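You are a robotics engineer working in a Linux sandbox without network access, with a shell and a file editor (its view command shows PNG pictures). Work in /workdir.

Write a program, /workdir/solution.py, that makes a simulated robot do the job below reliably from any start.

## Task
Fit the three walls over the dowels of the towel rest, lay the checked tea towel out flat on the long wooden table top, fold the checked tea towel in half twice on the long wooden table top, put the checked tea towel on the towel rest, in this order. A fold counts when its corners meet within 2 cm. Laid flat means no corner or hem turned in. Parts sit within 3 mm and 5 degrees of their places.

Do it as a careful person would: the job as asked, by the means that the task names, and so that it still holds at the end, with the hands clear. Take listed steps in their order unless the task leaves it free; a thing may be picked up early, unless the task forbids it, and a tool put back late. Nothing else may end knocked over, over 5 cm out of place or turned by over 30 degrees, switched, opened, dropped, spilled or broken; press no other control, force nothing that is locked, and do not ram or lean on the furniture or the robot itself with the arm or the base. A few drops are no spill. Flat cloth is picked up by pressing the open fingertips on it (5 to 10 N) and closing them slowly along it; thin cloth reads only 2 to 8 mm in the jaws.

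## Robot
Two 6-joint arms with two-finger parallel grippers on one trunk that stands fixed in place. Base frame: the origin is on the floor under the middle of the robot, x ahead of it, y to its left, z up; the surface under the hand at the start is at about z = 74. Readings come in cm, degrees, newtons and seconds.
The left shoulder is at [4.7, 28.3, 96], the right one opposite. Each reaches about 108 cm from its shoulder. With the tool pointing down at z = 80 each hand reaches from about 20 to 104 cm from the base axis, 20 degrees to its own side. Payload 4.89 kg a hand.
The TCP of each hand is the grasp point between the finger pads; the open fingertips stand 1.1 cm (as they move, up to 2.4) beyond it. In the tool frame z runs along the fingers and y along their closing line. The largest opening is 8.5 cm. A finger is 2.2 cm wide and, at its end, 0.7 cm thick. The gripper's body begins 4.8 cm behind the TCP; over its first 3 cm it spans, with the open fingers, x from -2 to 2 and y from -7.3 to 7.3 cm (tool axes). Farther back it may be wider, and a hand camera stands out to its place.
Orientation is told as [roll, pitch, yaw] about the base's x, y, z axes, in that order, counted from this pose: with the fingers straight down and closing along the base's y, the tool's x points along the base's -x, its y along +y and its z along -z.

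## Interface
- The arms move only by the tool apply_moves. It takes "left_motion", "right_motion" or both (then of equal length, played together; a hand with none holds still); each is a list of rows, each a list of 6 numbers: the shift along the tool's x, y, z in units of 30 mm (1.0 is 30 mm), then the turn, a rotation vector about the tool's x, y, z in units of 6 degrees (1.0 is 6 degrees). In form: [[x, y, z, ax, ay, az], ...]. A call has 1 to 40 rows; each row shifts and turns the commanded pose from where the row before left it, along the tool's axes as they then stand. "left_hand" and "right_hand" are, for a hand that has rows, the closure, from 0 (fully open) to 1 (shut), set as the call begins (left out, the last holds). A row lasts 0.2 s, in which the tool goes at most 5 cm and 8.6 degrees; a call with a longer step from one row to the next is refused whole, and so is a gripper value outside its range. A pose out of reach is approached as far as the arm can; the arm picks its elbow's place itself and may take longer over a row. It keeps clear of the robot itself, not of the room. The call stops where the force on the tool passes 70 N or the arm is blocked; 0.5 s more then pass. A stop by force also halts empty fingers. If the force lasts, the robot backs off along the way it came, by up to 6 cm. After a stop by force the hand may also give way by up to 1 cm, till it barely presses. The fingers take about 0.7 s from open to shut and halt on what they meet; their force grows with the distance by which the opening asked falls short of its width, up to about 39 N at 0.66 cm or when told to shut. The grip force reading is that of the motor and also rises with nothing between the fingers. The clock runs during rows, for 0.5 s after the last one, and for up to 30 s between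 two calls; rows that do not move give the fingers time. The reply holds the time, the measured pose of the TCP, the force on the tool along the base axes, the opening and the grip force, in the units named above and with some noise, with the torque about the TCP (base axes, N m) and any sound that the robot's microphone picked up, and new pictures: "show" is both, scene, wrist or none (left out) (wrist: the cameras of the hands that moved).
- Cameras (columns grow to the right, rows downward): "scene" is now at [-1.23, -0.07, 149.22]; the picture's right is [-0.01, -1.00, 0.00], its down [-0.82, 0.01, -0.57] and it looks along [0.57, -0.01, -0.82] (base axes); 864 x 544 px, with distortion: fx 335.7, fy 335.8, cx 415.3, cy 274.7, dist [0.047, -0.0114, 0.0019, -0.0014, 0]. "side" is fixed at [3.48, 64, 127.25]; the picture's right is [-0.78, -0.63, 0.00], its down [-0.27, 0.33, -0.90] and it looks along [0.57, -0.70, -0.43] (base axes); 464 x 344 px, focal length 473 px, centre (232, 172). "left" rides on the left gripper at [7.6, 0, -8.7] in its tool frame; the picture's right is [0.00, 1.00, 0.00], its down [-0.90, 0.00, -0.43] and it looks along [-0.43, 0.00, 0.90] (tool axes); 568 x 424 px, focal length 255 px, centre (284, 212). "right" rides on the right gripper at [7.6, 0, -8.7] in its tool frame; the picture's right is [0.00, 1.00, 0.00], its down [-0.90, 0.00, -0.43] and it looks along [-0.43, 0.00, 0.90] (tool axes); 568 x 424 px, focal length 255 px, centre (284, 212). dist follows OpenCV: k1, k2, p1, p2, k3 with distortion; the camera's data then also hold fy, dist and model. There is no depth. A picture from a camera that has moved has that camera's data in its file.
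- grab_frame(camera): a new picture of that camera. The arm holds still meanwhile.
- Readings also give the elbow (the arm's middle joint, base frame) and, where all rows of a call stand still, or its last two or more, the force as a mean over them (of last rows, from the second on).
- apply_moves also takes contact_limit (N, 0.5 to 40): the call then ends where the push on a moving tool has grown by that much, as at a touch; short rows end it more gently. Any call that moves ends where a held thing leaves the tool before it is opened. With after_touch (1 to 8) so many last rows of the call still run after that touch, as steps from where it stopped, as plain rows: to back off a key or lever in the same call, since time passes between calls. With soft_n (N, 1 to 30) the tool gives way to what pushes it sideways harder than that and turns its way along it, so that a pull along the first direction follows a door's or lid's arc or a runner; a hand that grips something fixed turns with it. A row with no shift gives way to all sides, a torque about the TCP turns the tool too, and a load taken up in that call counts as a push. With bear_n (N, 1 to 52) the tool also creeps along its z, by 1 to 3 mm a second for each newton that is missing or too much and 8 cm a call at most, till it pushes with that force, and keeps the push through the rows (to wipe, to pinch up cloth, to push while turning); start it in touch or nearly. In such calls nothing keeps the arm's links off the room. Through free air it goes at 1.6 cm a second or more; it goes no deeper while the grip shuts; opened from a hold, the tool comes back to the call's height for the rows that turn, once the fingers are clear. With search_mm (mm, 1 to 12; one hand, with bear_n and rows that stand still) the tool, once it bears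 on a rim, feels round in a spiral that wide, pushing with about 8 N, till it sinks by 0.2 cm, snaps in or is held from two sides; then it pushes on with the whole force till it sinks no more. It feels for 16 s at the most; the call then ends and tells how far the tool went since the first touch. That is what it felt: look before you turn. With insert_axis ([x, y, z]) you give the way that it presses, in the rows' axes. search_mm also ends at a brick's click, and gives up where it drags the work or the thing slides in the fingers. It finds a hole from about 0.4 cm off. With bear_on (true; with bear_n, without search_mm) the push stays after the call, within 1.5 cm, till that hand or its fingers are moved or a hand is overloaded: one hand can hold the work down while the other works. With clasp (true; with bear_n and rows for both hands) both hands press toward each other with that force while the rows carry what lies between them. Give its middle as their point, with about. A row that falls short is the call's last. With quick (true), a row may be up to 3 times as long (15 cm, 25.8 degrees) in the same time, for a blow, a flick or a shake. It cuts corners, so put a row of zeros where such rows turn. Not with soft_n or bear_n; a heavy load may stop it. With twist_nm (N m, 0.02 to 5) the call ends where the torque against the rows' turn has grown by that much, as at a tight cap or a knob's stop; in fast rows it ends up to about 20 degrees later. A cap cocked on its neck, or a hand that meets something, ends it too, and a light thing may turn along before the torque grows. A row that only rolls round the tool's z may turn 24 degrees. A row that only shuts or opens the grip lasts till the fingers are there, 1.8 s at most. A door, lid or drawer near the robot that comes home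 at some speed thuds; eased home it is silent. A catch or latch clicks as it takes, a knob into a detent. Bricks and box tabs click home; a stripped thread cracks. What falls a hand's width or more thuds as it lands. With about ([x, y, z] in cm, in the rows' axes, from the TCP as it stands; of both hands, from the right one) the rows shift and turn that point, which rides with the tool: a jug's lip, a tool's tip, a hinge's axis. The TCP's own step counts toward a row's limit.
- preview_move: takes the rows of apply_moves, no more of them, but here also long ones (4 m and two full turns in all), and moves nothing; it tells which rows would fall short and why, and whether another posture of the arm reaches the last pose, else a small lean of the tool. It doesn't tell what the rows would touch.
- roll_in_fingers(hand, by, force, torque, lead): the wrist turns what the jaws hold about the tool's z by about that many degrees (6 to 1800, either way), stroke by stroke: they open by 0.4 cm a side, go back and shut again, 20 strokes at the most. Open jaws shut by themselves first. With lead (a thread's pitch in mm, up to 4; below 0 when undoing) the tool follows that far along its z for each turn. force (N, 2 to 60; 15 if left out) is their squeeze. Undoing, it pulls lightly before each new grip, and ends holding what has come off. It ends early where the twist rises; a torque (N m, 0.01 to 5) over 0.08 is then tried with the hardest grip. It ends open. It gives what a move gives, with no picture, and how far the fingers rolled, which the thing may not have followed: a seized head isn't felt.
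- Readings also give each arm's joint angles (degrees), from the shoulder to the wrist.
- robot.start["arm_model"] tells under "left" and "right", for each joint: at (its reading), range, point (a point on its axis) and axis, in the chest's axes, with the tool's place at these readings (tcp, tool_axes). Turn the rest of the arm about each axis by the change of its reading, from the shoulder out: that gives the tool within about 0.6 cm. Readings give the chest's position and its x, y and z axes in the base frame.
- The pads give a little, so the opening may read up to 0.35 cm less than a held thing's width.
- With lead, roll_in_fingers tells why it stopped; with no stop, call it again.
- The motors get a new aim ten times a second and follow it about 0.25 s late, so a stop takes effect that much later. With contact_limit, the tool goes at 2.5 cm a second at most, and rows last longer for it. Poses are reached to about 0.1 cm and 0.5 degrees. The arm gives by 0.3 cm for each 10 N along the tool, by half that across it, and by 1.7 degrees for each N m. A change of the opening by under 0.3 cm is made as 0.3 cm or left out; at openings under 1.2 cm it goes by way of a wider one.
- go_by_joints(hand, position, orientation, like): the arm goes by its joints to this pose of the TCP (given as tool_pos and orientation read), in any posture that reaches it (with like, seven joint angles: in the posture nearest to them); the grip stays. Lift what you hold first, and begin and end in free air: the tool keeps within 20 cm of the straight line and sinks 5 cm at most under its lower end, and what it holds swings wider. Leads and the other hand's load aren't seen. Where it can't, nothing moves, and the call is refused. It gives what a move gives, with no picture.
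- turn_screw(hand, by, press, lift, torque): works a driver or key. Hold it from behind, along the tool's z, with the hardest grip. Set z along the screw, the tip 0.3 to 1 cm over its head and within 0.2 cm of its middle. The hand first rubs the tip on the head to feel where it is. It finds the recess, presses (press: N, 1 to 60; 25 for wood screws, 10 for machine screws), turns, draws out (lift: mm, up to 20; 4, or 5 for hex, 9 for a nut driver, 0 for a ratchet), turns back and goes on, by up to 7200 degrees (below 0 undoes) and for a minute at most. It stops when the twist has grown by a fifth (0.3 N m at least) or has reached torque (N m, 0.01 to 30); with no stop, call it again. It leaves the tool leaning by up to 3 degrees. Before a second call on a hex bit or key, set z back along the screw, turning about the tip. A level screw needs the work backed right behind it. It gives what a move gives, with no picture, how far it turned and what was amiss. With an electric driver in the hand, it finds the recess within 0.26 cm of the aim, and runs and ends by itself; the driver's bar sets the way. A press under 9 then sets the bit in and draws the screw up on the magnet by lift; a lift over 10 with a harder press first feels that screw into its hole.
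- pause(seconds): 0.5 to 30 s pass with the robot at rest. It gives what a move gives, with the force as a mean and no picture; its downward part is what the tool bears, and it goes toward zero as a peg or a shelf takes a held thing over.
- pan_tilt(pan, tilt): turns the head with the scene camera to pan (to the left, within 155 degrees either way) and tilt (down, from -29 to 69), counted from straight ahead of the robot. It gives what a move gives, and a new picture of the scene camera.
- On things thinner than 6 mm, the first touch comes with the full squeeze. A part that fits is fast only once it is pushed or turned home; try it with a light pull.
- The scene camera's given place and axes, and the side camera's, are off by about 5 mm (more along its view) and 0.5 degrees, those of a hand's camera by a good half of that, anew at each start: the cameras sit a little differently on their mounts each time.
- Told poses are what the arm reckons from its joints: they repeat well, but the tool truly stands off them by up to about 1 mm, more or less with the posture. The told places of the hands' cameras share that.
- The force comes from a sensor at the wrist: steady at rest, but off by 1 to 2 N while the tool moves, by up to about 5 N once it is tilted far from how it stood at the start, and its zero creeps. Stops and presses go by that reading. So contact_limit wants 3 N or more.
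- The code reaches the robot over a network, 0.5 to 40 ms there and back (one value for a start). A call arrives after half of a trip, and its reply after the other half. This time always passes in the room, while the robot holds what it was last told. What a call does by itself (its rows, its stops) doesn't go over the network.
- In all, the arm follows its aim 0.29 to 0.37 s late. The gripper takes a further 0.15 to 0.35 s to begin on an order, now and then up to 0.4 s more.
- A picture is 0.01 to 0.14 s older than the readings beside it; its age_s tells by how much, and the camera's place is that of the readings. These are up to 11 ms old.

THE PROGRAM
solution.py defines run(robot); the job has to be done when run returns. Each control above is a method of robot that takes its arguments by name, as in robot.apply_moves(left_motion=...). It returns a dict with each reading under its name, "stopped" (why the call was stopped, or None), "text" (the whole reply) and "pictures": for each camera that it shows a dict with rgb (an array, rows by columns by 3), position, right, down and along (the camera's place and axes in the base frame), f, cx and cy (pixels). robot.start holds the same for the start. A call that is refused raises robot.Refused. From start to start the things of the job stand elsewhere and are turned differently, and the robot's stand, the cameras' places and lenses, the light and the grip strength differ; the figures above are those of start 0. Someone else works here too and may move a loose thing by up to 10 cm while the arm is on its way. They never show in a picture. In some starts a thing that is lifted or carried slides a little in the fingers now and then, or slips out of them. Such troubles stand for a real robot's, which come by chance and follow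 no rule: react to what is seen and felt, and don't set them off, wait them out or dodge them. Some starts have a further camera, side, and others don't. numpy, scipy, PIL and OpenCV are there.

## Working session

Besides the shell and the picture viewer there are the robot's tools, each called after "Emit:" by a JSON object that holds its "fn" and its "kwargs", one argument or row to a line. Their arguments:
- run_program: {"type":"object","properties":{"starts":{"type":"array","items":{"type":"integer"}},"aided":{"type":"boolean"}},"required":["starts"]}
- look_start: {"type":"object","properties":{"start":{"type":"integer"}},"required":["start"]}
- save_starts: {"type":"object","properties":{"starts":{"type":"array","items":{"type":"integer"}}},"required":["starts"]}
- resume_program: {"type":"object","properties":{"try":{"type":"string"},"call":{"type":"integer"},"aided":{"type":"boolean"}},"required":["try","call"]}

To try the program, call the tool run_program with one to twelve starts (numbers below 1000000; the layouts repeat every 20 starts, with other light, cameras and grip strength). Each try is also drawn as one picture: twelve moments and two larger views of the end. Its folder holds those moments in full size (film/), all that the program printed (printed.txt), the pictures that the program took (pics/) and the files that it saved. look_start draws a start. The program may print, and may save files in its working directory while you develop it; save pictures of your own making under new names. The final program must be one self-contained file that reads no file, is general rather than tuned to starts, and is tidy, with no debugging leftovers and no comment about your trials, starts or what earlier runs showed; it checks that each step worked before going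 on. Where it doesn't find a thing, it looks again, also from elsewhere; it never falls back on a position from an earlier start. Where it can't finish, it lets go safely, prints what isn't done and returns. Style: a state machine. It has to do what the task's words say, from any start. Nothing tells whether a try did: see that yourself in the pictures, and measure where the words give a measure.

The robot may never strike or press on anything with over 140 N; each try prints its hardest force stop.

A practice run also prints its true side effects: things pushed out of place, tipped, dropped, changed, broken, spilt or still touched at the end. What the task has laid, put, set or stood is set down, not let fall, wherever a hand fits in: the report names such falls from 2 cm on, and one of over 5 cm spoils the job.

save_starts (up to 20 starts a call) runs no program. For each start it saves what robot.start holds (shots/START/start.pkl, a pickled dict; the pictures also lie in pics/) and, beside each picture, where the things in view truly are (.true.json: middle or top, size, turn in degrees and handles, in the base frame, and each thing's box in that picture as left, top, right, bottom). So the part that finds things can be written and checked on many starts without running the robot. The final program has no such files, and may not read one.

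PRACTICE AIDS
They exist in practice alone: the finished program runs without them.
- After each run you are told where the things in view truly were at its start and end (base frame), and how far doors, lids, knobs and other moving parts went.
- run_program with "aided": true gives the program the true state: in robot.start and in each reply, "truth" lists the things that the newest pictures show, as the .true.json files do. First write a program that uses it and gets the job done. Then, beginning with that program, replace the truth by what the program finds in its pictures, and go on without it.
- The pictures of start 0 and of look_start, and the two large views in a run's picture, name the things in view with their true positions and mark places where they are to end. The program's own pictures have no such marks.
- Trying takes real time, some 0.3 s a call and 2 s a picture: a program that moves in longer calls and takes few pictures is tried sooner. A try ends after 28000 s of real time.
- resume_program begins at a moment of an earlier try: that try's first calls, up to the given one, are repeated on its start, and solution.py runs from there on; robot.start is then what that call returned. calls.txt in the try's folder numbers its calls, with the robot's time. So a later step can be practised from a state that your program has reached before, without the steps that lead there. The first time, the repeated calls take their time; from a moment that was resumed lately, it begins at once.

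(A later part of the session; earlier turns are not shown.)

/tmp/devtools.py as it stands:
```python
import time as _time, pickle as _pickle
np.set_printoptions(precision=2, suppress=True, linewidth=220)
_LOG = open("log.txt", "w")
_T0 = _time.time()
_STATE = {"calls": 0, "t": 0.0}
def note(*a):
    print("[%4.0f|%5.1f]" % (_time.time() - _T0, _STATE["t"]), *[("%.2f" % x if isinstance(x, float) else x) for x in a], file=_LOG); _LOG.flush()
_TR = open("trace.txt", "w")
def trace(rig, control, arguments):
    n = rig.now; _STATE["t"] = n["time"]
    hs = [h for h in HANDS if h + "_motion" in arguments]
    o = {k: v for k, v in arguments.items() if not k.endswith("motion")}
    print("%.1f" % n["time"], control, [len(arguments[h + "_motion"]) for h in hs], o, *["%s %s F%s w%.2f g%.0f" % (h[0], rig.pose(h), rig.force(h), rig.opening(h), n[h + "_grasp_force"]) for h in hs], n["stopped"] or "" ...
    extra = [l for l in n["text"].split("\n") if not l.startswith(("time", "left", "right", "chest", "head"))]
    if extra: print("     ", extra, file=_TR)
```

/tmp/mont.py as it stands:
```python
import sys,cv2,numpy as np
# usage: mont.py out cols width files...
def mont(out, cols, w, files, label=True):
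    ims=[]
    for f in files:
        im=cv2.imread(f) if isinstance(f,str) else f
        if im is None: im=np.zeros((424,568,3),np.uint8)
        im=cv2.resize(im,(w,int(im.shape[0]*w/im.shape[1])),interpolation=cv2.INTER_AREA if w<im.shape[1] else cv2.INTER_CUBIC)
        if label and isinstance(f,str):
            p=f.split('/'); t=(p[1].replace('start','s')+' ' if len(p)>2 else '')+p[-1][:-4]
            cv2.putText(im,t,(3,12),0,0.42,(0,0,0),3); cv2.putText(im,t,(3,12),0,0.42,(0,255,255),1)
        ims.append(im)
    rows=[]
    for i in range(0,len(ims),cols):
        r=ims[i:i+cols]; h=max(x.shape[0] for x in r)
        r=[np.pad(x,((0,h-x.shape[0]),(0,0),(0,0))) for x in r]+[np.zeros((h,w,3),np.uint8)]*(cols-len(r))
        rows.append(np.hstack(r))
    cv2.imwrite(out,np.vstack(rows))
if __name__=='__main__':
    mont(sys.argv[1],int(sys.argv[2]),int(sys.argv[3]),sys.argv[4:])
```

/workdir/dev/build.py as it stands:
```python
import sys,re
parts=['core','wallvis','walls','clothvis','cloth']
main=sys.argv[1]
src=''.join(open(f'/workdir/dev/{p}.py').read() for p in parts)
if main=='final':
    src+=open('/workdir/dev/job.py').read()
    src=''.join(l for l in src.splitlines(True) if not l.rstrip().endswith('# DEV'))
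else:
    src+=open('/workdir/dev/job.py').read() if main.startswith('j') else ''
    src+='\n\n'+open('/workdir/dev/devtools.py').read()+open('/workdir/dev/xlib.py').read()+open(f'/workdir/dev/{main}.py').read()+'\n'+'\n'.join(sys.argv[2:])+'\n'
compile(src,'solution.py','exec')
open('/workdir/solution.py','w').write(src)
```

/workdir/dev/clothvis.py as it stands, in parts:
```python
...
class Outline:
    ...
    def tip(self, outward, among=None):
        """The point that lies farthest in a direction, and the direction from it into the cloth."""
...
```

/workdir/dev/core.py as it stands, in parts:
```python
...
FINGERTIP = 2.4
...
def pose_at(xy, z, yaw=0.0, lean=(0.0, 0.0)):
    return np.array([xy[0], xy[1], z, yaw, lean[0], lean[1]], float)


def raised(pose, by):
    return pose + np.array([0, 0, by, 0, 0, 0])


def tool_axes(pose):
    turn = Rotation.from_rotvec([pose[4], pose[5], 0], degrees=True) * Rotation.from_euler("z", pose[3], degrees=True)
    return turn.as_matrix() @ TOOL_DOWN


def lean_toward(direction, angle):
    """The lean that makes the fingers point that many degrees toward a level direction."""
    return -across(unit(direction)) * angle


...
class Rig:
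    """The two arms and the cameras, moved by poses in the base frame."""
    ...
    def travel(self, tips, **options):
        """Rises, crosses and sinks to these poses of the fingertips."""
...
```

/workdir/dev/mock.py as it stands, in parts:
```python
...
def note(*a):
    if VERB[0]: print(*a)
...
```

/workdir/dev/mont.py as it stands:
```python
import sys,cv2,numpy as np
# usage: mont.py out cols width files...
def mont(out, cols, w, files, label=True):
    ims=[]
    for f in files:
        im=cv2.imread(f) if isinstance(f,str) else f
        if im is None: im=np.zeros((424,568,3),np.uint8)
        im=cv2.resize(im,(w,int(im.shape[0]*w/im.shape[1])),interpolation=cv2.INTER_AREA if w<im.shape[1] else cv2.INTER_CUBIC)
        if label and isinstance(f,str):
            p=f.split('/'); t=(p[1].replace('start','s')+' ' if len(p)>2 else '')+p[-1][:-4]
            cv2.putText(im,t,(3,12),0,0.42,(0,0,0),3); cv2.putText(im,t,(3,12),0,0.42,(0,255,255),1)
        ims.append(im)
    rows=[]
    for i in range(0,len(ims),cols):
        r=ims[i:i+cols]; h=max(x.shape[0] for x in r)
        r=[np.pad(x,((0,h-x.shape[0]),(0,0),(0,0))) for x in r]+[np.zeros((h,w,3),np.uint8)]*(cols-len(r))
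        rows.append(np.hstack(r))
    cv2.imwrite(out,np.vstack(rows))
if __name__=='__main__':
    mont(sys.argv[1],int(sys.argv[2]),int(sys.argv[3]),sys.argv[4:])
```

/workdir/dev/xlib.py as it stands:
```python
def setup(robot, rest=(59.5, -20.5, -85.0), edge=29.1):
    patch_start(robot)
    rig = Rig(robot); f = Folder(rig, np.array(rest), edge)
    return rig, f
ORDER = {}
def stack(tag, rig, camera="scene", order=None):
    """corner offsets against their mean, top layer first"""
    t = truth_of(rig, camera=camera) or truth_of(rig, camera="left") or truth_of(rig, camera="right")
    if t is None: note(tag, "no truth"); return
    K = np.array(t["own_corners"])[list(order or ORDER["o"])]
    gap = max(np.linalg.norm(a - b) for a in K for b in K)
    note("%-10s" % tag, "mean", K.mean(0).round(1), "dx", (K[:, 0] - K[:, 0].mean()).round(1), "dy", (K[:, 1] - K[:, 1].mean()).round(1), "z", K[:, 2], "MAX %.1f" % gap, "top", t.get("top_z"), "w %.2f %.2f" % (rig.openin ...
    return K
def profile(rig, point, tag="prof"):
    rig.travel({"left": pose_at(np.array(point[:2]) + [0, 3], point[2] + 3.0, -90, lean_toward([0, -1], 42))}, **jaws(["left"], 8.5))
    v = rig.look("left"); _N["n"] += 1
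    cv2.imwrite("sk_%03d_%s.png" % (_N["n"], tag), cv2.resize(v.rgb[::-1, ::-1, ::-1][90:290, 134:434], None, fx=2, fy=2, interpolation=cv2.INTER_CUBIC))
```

View /workdir/v/a.png

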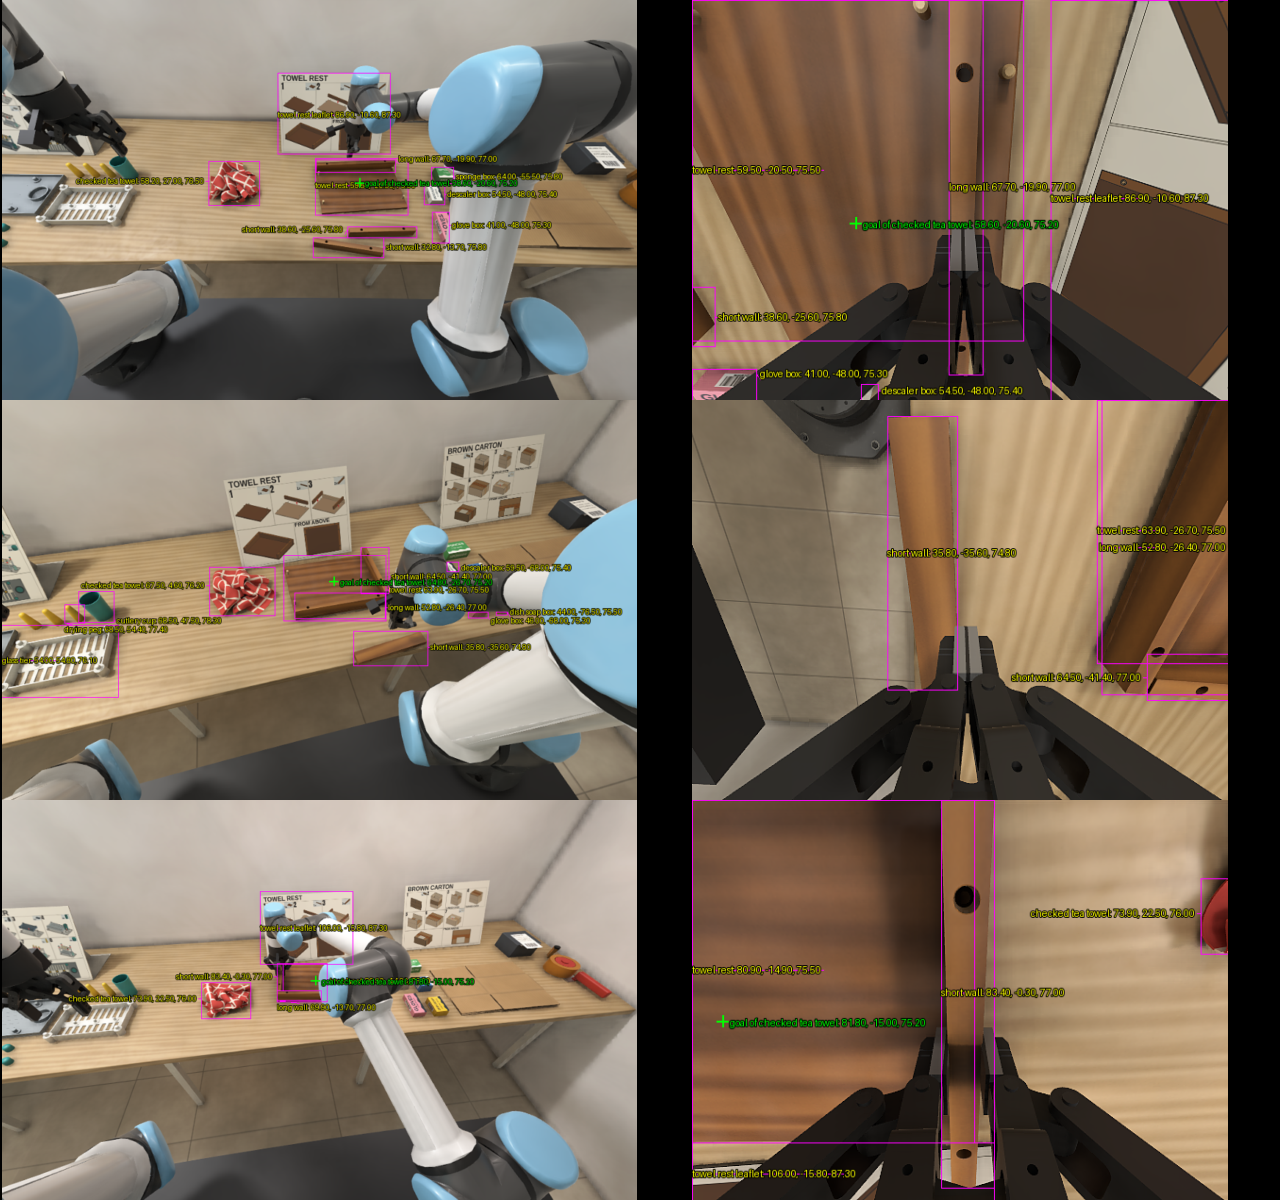

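```bash
cd /workdir; grep -h inspect runs/005_start*/log.txt | sed 's/array(//g; s/)//g' | cut -c1-220; python3 - <<'E'
import json,glob,numpy as np
for s in range(20):
    W=[]
    f=sorted(glob.glob(f'shots/{s}/pics/*scene*.true.json'))[0]
    J=json.load(open(f)); J=J if isinstance(J,list) else J['things']
    for t in J:
        if 'wall' in t['name']: W.append((np.array(t['centre'][:2]),t['yaw'],15.6 if 'long' in t['name'] else 11))
    out=[]
    for i,(c,a,h) in enumerate(W):
        g=[]
        for d in (-4,0,4):
            p=c+d*np.array([np.cos(np.radians(a)),np.sin(np.radians(a))]); m=99
            for j,(c2,a2,h2) in enumerate(W):
                if i==j: continue
                u=np.array([np.cos(np.radians(a2)),np.sin(np.radians(a2))]); t=np.clip((p-c2)@u,-h2,h2)
                m=min(m,np.linalg.norm(p-c2-t*u)-1.6)
            g.append(round(m,1))
        out.append(g)
    print(s,out)
print(J[0])
E
```

```text
[  98| 62.5] inspect [ 50.6  -16.21 -89.92] [0, 1, 2, 3, 4, 5] {0} [[-0.09, -0.03], [-0.08,  0.04], [0.04, 0.02], [0.05, 0.03], [ 0.05, -0.02], [ 0.03, -0.03]]
[ 184|119.0] inspect [ 50.46 -16.29 -89.27] [0, 1, 2, 3, 4, 5] {0, 1} [[-0.05, -0.01], [-0.04,  0.06], [0.04, 0.03], [ 0.  , -0.02], [0.05, 0.  ], [ 0.  , -0.06]]
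[ 110| 70.2] inspect [ 80.91 -14.94  83.55] [0, 1, 2, 3, 4, 5] {0} [[0.02, 0.06], [-0.04, -0.1 ], [ 0.01, -0.  ], [-0.02,  0.02], [-0.01, -0.02], [0.04, 0.04]]
[ 161|110.0] inspect [ 80.95 -15.03  83.55] [0, 1, 2, 3, 4, 5] {0, 1} [[0.05, 0.02], [-0.03, -0.13], [-0.08,  0.1 ], [-0.02,  0.04], [0.02, 0.02], [ 0.06, -0.06]]
[ 112| 70.4] inspect [ 59.3  -17.49  91.18] [0, 1, 2, 3, 4, 5] {0} [[0.04, 0.06], [-0.04, -0.07], [-0.03, -0.02], [-0.  ,  0.01], [0.02, 0.03], [ 0.02, -0.01]]
[ 101| 64.5] inspect [ 60.36 -25.97 -95.24] [2, 3, 4, 5] set( [[-0.02,  0.02], [0.02, 0.03], [-0.  , -0.01], [ 0.  , -0.04]]
[ 104| 66.2] inspect [ 60.42 -26.   -95.31] [0, 1, 2, 3, 4, 5] {0} [[-0.05, -0.07], [-0.02,  0.02], [ 0.03, -0.01], [0.  , 0.04], [0.02, 0.03], [ 0.03, -0.02]]
[ 160|105.3] inspect [ 60.39 -25.94 -95.19] [2, 3, 4, 5] {1} [[-0.01, -0.03], [-0.01, -0.05], [-0.01,  0.06], [0.03, 0.02]]
[ 163|107.1] inspect [ 60.37 -25.99 -95.25] [0, 1, 2, 3, 4, 5] {0, 1} [[-0.08, -0.03], [-0.01,  0.06], [ 0.06, -0.04], [-0.  , -0.06], [0.03, 0.05], [0.01, 0.02]]
[ 235|152.2] inspect [ 60.36 -26.06 -94.97] [2, 3, 4, 5] {1, 2} [[-0.05, -0.1 ], [ 0.03, -0.11], [0.03, 0.1 ], [-0.02,  0.11]]
[ 237|153.9] inspect [ 60.37 -26.1  -95.07] [0, 1, 2, 3, 4, 5] {0, 1, 2} [[-0.07, -0.07], [-0.02,  0.02], [ 0.04, -0.07], [-0.03, -0.11], [0.07, 0.13], [0.02, 0.1 ]]
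[ 103| 67.7] inspect [ 63.75 -26.68  88.48] [0, 1, 2, 3, 4, 5] {0} [[0.03, 0.08], [-0.07, -0.04], [ 0.02, -0.02], [-0.03,  0.  ], [0.  , 0.03], [ 0.06, -0.05]]
[ 160|108.5] inspect [ 63.84 -26.68  88.55] [0, 1, 2, 3, 4, 5] {0, 1} [[0.11, 0.06], [-0.02, -0.1 ], [-0.09,  0.07], [-0.01,  0.07], [-0.02, -0.04], [ 0.04, -0.06]]
0 [[np.float64(3.1), np.float64(2.9), np.float64(2.6)], [np.float64(2.8), np.float64(2.5), np.float64(2.2)], [np.float64(5.2), np.float64(3.9), np.float64(4.5)]]
1 [[np.float64(4.1), np.float64(4.5), np.float64(5.0)], [np.float64(3.2), np.float64(3.1), np.float64(3.0)], [np.float64(3.1), np.float64(3.0), np.float64(3.0)]]
2 [[np.float64(3.2), np.float64(3.9), np.float64(4.6)], [np.float64(3.1), np.float64(3.0), np.float64(3.0)], [np.float64(3.0), np.float64(2.9), np.float64(2.9)]]
3 [[np.float64(2.6), np.float64(2.9), np.float64(3.2)], [np.float64(1.9), np.float64(2.4), np.float64(3.4)], [np.float64(5.3), np.float64(2.4), np.float64(1.9)]]
4 [[np.float64(2.9), np.float64(2.7), np.float64(2.6)], [np.float64(2.5), np.float64(2.5), np.float64(2.4)], [np.float64(2.6), np.float64(2.9), np.float64(3.1)]]
5 [[np.float64(4.1), np.float64(4.0), np.float64(3.9)], [np.float64(3.0), np.float64(2.9), np.float64(2.8)], [np.float64(3.3), np.float64(3.1), np.float64(3.0)]]
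6 [[np.float64(3.1), np.float64(3.1), np.float64(3.1)], [np.float64(2.7), np.float64(2.5), np.float64(2.3)], [np.float64(3.0), np.float64(2.8), np.float64(2.6)]]
7 [[np.float64(4.1), np.float64(4.1), np.float64(4.1)], [np.float64(3.1), np.float64(3.0), np.float64(2.9)], [np.float64(3.1), np.float64(3.0), np.float64(2.9)]]
8 [[np.float64(3.1), np.float64(2.7), np.float64(2.8)], [np.float64(1.9), np.float64(2.0), np.float64(2.1)], [np.float64(1.8), np.float64(1.9), np.float64(2.0)]]
9 [[np.float64(5.5), np.float64(7.9), np.float64(8.0)], [np.float64(2.7), np.float64(5.1), np.float64(6.9)], [np.float64(6.0), np.float64(4.8), np.float64(5.0)]]
10 [[np.float64(2.3), np.float64(2.2), np.float64(2.2)], [np.float64(2.3), np.float64(2.2), np.float64(2.1)], [np.float64(4.3), np.float64(4.4), np.float64(4.5)]]
11 [[np.float64(4.2), np.float64(4.3), np.float64(4.3)], [np.float64(3.4), np.float64(3.1), np.float64(2.7)], [np.float64(3.0), np.float64(2.6), np.float64(2.3)]]
12 [[np.float64(3.8), np.float64(3.4), np.float64(2.9)], [np.float64(2.4), np.float64(2.8), np.float64(3.2)], [np.float64(4.7), np.float64(4.7), np.float64(4.8)]]
13 [[np.float64(5.6), np.float64(5.2), np.float64(4.9)], [np.float64(3.6), np.float64(3.3), np.float64(2.9)], [np.float64(4.0), np.float64(3.7), np.float64(3.3)]]
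14 [[np.float64(3.5), np.float64(3.2), np.float64(2.8)], [np.float64(3.6), np.float64(3.2), np.float64(2.9)], [np.float64(5.9), np.float64(3.8), np.float64(3.5)]]
15 [[np.float64(3.4), np.float64(3.1), np.float64(2.8)], [np.float64(2.8), np.float64(2.9), np.float64(2.7)], [np.float64(2.8), np.float64(2.8), np.float64(4.7)]]
16 [[np.float64(3.6), np.float64(3.2), np.float64(2.9)], [np.float64(3.5), np.float64(3.2), np.float64(2.8)], [np.float64(4.0), np.float64(3.6), np.float64(3.3)]]
17 [[np.float64(6.0), np.float64(6.1), np.float64(6.2)], [np.float64(4.1), np.float64(1.7), np.float64(1.9)], [np.float64(4.9), np.float64(2.6), np.float64(2.3)]]
18 [[np.float64(3.0), np.float64(3.4), np.float64(3.7)], [np.float64(2.7), np.float64(3.1), np.float64(2.8)], [np.float64(3.1), np.float64(2.8), np.float64(2.6)]]
19 [[np.float64(2.7), np.float64(2.5), np.float64(2.3)], [np.float64(1.8), np.float64(1.8), np.float64(1.8)], [np.float64(1.8), np.float64(1.8), np.float64(1.8)]]
{'name': 'towel rest', 'centre': [59.2, -17.7, 75.5], 'size': [31.4, 24.0, 3.0], 'yaw': 91.0, 'tilt': 0, 'foot_top_z': [74.0, 77.0], 'box': [414, 199, 576, 294]}
```

```bash
cd /workdir; cat > dev/p1.py <<'E'
def run(robot):
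    rig = Rig(robot)
    def prev(hand, tip):
        pose = tip.copy(); pose[:3] -= FINGERTIP * tool_axes(tip)[:, 2]
        here = rig.pose(hand); mid = raised(pose, 14)
        P = [here, mid, pose]; A = [tool_axes(p) for p in P]
        rows = [np.r_[A[i].T @ (P[i + 1] - P[i])[:3] / 3.0, Rotation.from_matrix(A[i].T @ A[i + 1]).as_rotvec(degrees=True) / 6.0].tolist() for i in range(2)]
        try: r = robot.preview_move(**{hand + "_motion": rows}); t = r["text"]
        except robot.Refused as e: t = "REF " + str(e)
        note(hand, tip, t.replace("\n", " | ")[:330])
    rig.travel({"left": pose_at((42, 45), 106), "right": pose_at((45, -25), 100)})
    for x in (21, 22.8):
        for y in (-15, -30, -40):
            for lean in (0, 20, 35):
                prev("right", pose_at((x, y), 75.3, -90, lean_toward([0, -1], lean)))
    rig.travel({"left": pose_at((45, 0), 100), "right": pose_at((45, -65), 106)})
    for x in (21, 22.8):
        for y in (-15, -30, -40):
            prev("left", pose_at((x, y), 75.3, -90))
E
python3 dev/build.py p1
```

```text
(no output)
```

Emit:
{"fn": "run_program", "kwargs": {
  "starts": [1],
  "aided": true
}}

```text
start 1: the program ran to its end; ended at 6 s after 26 calls; force stops 0; side effects: none; picture: runs/040_start1/film.png
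truly, at the start (base frame, cm): towel rest middle [50.6, -16.2, 75.5], turned -89.0 degrees; long wall middle [33.7, -23.0, 75.8], turned -84.0 degrees; short wall middle [27.5, -26.2, 75.8], turned -91.0 degrees; short wall middle [22.8, -29.7, 75.8], turned -90.0 degrees; checked tea towel middle [49.0, 15.9, 76.1], its own corners [[47.9, 25.1, 76.9], [43.0, 11.6, 74.1], [45.2, 6.5, 75.9], [58.1, 23.8, 74.1]], 23% lying open; long wooden table top top [54.0, 5.0, 74.0], turned 90.0 degrees; towel rest top [49.7, -16.2, 75.2], turned -89.0 degrees; towel rest leaflet middle [76.7, -14.4, 87.3], turned -87.0 degrees; descaler box middle [44.5, -53.0, 75.4], turned 0.0 degrees
truly, at the end (base frame, cm): towel rest middle [50.6, -16.2, 75.5], turned -89.0 degrees; long wall middle [33.7, -23.0, 75.8], turned -84.0 degrees; short wall middle [27.5, -26.2, 75.8], turned -91.0 degrees; short wall middle [22.8, -29.7, 75.8], turned -90.0 degrees; checked tea towel middle [49.0, 15.9, 76.1], its own corners [[47.9, 25.1, 76.9], [43.0, 11.6, 74.1], [45.2, 6.5, 75.9], [58.1, 23.8, 74.1]], 23% lying open; long wooden table top top [54.0, 5.0, 74.0], turned 90.0 degrees; towel rest top [49.7, -16.2, 75.2], turned -89.0 degrees; scourer box middle [41.5, -61.5, 75.9], turned 0.0 degrees; sponge box middle [54.0, -60.5, 75.8], turned -90.0 degrees; descaler box middle [44.5, -53.0, 75.4], turned 0.0 degrees; brown carton left top flap middle [47.0, -78.0, 74.9], turned to 0.0 degrees (shut 90.0, open 0.0); brown carton left wall middle [38.0, -78.0, 74.9], turned to 2.0 degrees (shut 90.0, open 0.0); dish soap box middle [29.0, -61.5, 75.5], turned 0.0 degrees; glove box middle [31.0, -53.0, 75.3], turned 0.0 degrees; brown carton front top flap middle [47.4, -81.5, 74.2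], turned to 0.0 degrees (shut 90.0, open 0.0); brown carton middle [38.0, -81.5, 74.2], turned -90.0 degrees
truly, parts that move: brown carton left top flap turns from 90 (shut) to 0 (open) degrees: 0 at the start, 0 to 0 on the way, 0 at the end; brown carton front top flap turns from 90 (shut) to 0 (open) degrees: 0 at the start, 0 to 0 on the way, 0 at the end; brown carton left wall turns from 90 (shut) to 0 (open) degrees: 2 at the start, 2 to 2 on the way, 2 at the end
```

```bash
cd /workdir; cut -c14-330 runs/040_start1/log.txt
```

```text
right [ 21.  -15.   75.3 -90.   -0.   -0. ] right hand would fall short: row 2 (row 2: the arm would meet the robot's body; short by 3.5 cm and 0.0 degrees; no clear posture reaches the last pose from here)
right [ 21.  -15.   75.3 -90.  -20.   -0. ] right hand would fall short: row 2 (row 2: the arm would meet the robot's body; short by 3.9 cm and 0.0 degrees; no clear posture reaches the last pose from here)
right [ 21.  -15.   75.3 -90.  -35.   -0. ] right hand would fall short: row 2 (row 2: the arm would meet the robot's body; short by 4.4 cm and 0.0 degrees; no clear posture reaches the last pose from here)
right [ 21.  -30.   75.3 -90.   -0.   -0. ] right hand would fall short: row 1, 2 (row 1: the arm would meet the robot's body; short by 2.4 cm and 8.0 degrees; no clear posture reaches the last pose from here)
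right [ 21.  -30.   75.3 -90.  -20.   -0. ] right hand would fall short: row 2 (row 2: the arm would meet the robot's body; short by 3.9 cm and 0.0 degrees; no clear posture reaches the last pose from here)
right [ 21.  -30.   75.3 -90.  -35.   -0. ] right hand would fall short: row 2 (row 2: the arm would meet the robot's body; short by 4.4 cm and 0.0 degrees; no clear posture reaches the last pose from here)
right [ 21.  -40.   75.3 -90.   -0.   -0. ] right hand would fall short: row 1, 2 (row 1: the arm would meet the robot's body; short by 4.7 cm and 14.0 degrees; no clear posture reaches the last pose from here)
right [ 21.  -40.   75.3 -90.  -20.   -0. ] right hand would fall short: row 1, 2 (row 1: the arm would meet the robot's body; short by 0.9 cm and 3.0 degrees; no clear posture reaches the last pose from here)
right [ 21.  -40.   75.3 -90.  -35.   -0. ] right hand would fall short: row 2 (row 2: the arm would meet the robot's body; short by 9.9 cm and 0.0 degrees; no clear posture reaches the last pose from here)
right [ 22.8 -15.   75.3 -90.   -0.   -0. ] every row is in reach
right [ 22.8 -15.   75.3 -90.  -20.   -0. ] every row is in reach
right [ 22.8 -15.   75.3 -90.  -35.   -0. ] right hand would fall short: row 2 (row 2: the arm would meet the robot's body; short by 0.7 cm and 0.0 degrees; no clear posture reaches the last pose from here; it does with the tool turned by [0.0, 12.0, -9.0] degrees about the base axes)
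right [ 22.8 -30.   75.3 -90.   -0.   -0. ] right hand would fall short: row 1, 2 (row 1: the arm would meet the robot's body; short by 0.8 cm and 3.0 degrees; another posture of the arm reaches the last pose)
right [ 22.8 -30.   75.3 -90.  -20.   -0. ] right hand would fall short: row 2 (row 2: the arm would meet the robot's body; short by 1.2 cm and 0.0 degrees; no clear posture reaches the last pose from here; it does with the tool turned by [0.0, 14.0, -5.0] degrees about the base axes)
right [ 22.8 -30.   75.3 -90.  -35.   -0. ] right hand would fall short: row 2 (row 2: the arm would meet the robot's body; short by 0.7 cm and 0.0 degrees; no clear posture reaches the last pose from here; it does with the tool turned by [0.0, 12.0, -9.0] degrees about the base axes)
right [ 22.8 -40.   75.3 -90.   -0.   -0. ] right hand would fall short: row 1, 2 (row 1: the arm would meet the robot's body; short by 3.1 cm and 9.0 degrees; no clear posture reaches the last pose from here; it does with the tool turned by [-11.0, 11.0, 0.0] degrees about the base axes)
right [ 22.8 -40.   75.3 -90.  -20.   -0. ] right hand would fall short: row 2 (row 2: the arm would meet the robot's body; short by 10.9 cm and 0.0 degrees; another posture of the arm reaches the last pose)
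right [ 22.8 -40.   75.3 -90.  -35.   -0. ] right hand would fall short: row 2 (row 2: the arm would meet the robot's body; short by 8.8 cm and 0.0 degrees; no clear posture reaches the last pose from here; it does with the tool turned by [0.0, 12.0, -9.0] degrees about the base axes)
left [ 21.  -15.   75.3 -90.    0.    0. ] left hand would fall short: row 2 (row 2: the arm would meet the robot's body; short by 3.5 cm and 0.0 degrees; no clear posture reaches the last pose from here)
left [ 21.  -30.   75.3 -90.    0.    0. ] left hand would fall short: row 1, 2 (row 1: the arm would meet the other arm; short by 11.1 cm and 25.0 degrees; no clear posture reaches the last pose from here)
left [ 21.  -40.   75.3 -90.    0.    0. ] left hand would fall short: row 1, 2 (row 1: the arm would meet the other arm; short by 18.2 cm and 35.0 degrees; no clear posture reaches the last pose from here)
left [ 22.8 -15.   75.3 -90.    0.    0. ] every row is in reach
left [ 22.8 -30.   75.3 -90.    0.    0. ] left hand would fall short: row 1, 2 (row 1: the arm would meet the other arm; short by 9.8 cm and 22.0 degrees; no clear posture reaches the last pose from here; it does with the tool turned by [0.0, 30.0, 0.0] degrees about the base axes)
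left [ 22.8 -40.   75.3 -90.    0.    0. ] left hand would fall short: row 1, 2 (row 1: the arm would meet the other arm; short by 16.5 cm and 32.0 degrees; no clear posture reaches the last pose from here; it does with the tool turned by [-21.0, 21.0, 0.0] degrees about the base axes)
```

```bash
cd /workdir
python3 - <<'E'
import json,glob,numpy as np
J=json.load(open(sorted(glob.glob('shots/19/pics/*scene*.true.json'))[0])); J=J if isinstance(J,list) else J['things']
for t in J:
    if 'wall' in t['name']: print(t)
E
ls runs/005_start19/pics | tail -4; python3 dev/mont.py v/a.png 2 850 $(ls runs/005_start19/pics/*right.png | tail -1) $(ls runs/005_start19/film/* | tail -1); cat dev/mock.py
```

```text
{'name': 'long wall', 'centre': [42.9, -21.3, 75.8], 'size': [31.2, 1.6, 3.6], 'yaw': -93.0, 'tilt': 0, 'foot_top_z': [74.0, 77.6], 'box': [439, 295, 604, 313]}
{'name': 'short wall', 'centre': [38.8, -23.5, 75.8], 'size': [22.0, 1.6, 3.6], 'yaw': -90.0, 'tilt': 0, 'foot_top_z': [74.0, 77.6], 'box': [475, 313, 597, 333]}
{'name': 'short wall', 'centre': [35.4, -23.5, 75.8], 'size': [22.0, 1.6, 3.6], 'yaw': 90.0, 'tilt': 0, 'foot_top_z': [74.0, 77.6], 'box': [478, 328, 602, 350]}
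061_right.json
061_right.png
063_right.json
063_right.png
"""kinematic mock with a painted towel, to catch python errors and check reach"""
import pickle, sys, numpy as np, cv2
from scipy.spatial.transform import Rotation as R
src=''.join(open(f'/workdir/dev/{p}.py').read() for p in ['core','wallvis','walls','clothvis','cloth'])
exec(compile(src,'all.py','exec'))
np.set_printoptions(precision=1, suppress=True, linewidth=220)
VERB=[False]
def note(*a):
    if VERB[0]: print(*a)
def trace(rig,c,a):
    if VERB[0]: print('   %5.1f'%rig.now['time'],[len(a[k]) for k in a if k.endswith('motion')],rig.tip('left'),rig.tip('right'),{k:v for k,v in a.items() if not k.endswith('motion')})
def sketch(*a): pass
def report(*a): pass
class Mock:
    class Refused(Exception): pass
    def __init__(s,n):
        s.start=pickle.load(open(f'/workdir/shots/{n}/start.pkl','rb')); s.now=dict(s.start); s.poly=None; s.gridturn=0; s.mind=99
    def axes(s,h): return R.from_euler('xyz',s.now[h+'_orientation'],degrees=True).as_matrix()@TOOL_DOWN
    def apply_moves(s,**a):
        s.now=dict(s.now); s.now['stopped']=None
        n=0
        for h in HANDS:
            if h+'_motion' not in a: continue
            A=s.axes(h); p=np.array(s.now[h+'_tool_pos'],float); rows=a[h+'_motion']; n=len(rows)
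            assert 1<=n<=40
            if 'contact_limit' in a and len([k for k in a if k.endswith('motion')])==2: rows=rows[:max(1,int(len(rows)*0.45))]
            for r in rows:
                r=np.array(r); assert np.linalg.norm(r[:3])*3<=5 and np.linalg.norm(r[3:])*6<=8.6,r
                p=p+A@r[:3]*3; A=A@R.from_rotvec(r[3:]*6,degrees=True).as_matrix()
            s.now[h+'_ft_force']=[0,0,0]
            if 'bear_n' in a: s.now[h+'_ft_force']=[0,0,7]
            s.now[h+'_tool_pos']=p.tolist(); s.now[h+'_orientation']=R.from_matrix(A@TOOL_DOWN).as_euler('xyz',degrees=True).tolist()
            if h+'_hand' in a: s.now[h+'_grip_width']=max(8.5*(1-a[h+'_hand']),0.3)
        s.now['time']+=0.5+0.2*n
        return s.now
    def grab_frame(s,camera):
        if camera=='scene': pic=dict(s.start['pictures']['scene'])
        else:
            A=s.axes(camera); pic=dict(position=np.array(s.now[camera+'_tool_pos'])+A@CAMERA_IN_TOOL,right=A@[0,1,0],down=A@[-.9026,0,-.4305],along=A@[-.4305,0,.9026],f=255,cx=284,cy=212,rgb=np.zeros((424,568,3),np.uint8))
        v=View(pic); H,W=pic['rgb'].shape[:2]; px=np.dstack(np.meshgrid(np.arange(W),np.arange(H))).reshape(-1,2)
        q=v.on_level(px,74.3); img=np.tile(np.array([200,170,125],np.uint8),(H*W,1))
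        m=np.zeros((1000,1000),np.uint8); cv2.fillPoly(m,[np.round((np.array(s.poly)+[0,100])*5).astype(np.int32)],1)
        c=np.clip(np.round((q+[0,100])*5),0,999).astype(int); inside=m[c[:,1],c[:,0]]>0
        l=placed([0,0,-s.gridturn],q-s.poly[0]); white=(np.abs(l%5-2.5)<0.45).any(1)
        img[inside]=[190,50,50]; img[inside&white]=[230,225,220]
        pic['rgb']=img.reshape(H,W,3); return {'pictures':{camera:pic}}
def rect(c,size,turn=0): return placed([*c,turn],QUADRANTS*np.array(size)/2)
if __name__=='__main__':
    import json
    for n in map(int,sys.argv[1].split(',')):
        VERB[0]=len(sys.argv)>2
        m=Mock(n); rig=Rig(m)
        T=json.load(open(f'/workdir/shots/{n}/pics/000_scene.true.json')); T=T if isinstance(T,list) else T['things']
        t=[t for t in T if t['name']=='towel rest'][0]; rest=np.array([*t['centre'][:2],t['yaw']])
        edge=find_table_edge(View(m.start['pictures']['scene']),rest); f=Folder(rig,rest,edge); print(n,'edge',edge,'middle',f.middle,'rest',rest)
        def stage(name,poly,fn,gt=0):
            m.poly=np.array(poly); m.gridturn=gt; t0=rig.now['time']
            if VERB[0]: print('==',name)
            try: o=f.survey(); fn(o); print('  ',name,'ok %.0f s'%(rig.now['time']-t0))
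            except Setback as e: print('  ',name,'SETBACK',e)
        x,y=f.drag_lane(),f.middle[1]
        stage('draw',rect((edge+20,20),(20,25),20),f.draw_out)
        stage('diag',[(x,y+18),(x+9,y+6),(x+5,y-12),(x,y-22),(x-7,y-10),(x-8,y+6)],f.lay_diagonal)
        e=f.middle-[15,3]
        stage('open',[e+[0,-26],e+[23,-11],e+[16,0],e+[23,11],e+[0,26]],f.open_out,33)
        stage('again',rect(f.middle,(30,45),3),lambda o:f.lay_again(o.sheet(),-1),3)
        stage('again+',rect(f.middle,(30,45),3),lambda o:f.lay_again(o.sheet(),1),3)
        stage('smooth',rect(f.middle,(29,44),3),lambda o:f.smooth(o.sheet()),3)
        stage('across',rect(f.middle,(30,45),3),lambda o:f.fold_across(o.sheet()),3)
        stage('along',rect(f.middle-[0,10],(30,22),2),lambda o:f.fold_along(o.sheet()),2)
        f.put_down()
        stage('put',rect(f.middle-[6,10],(15,22),2),lambda o:f.put_on_rest(o.sheet()),2)
```

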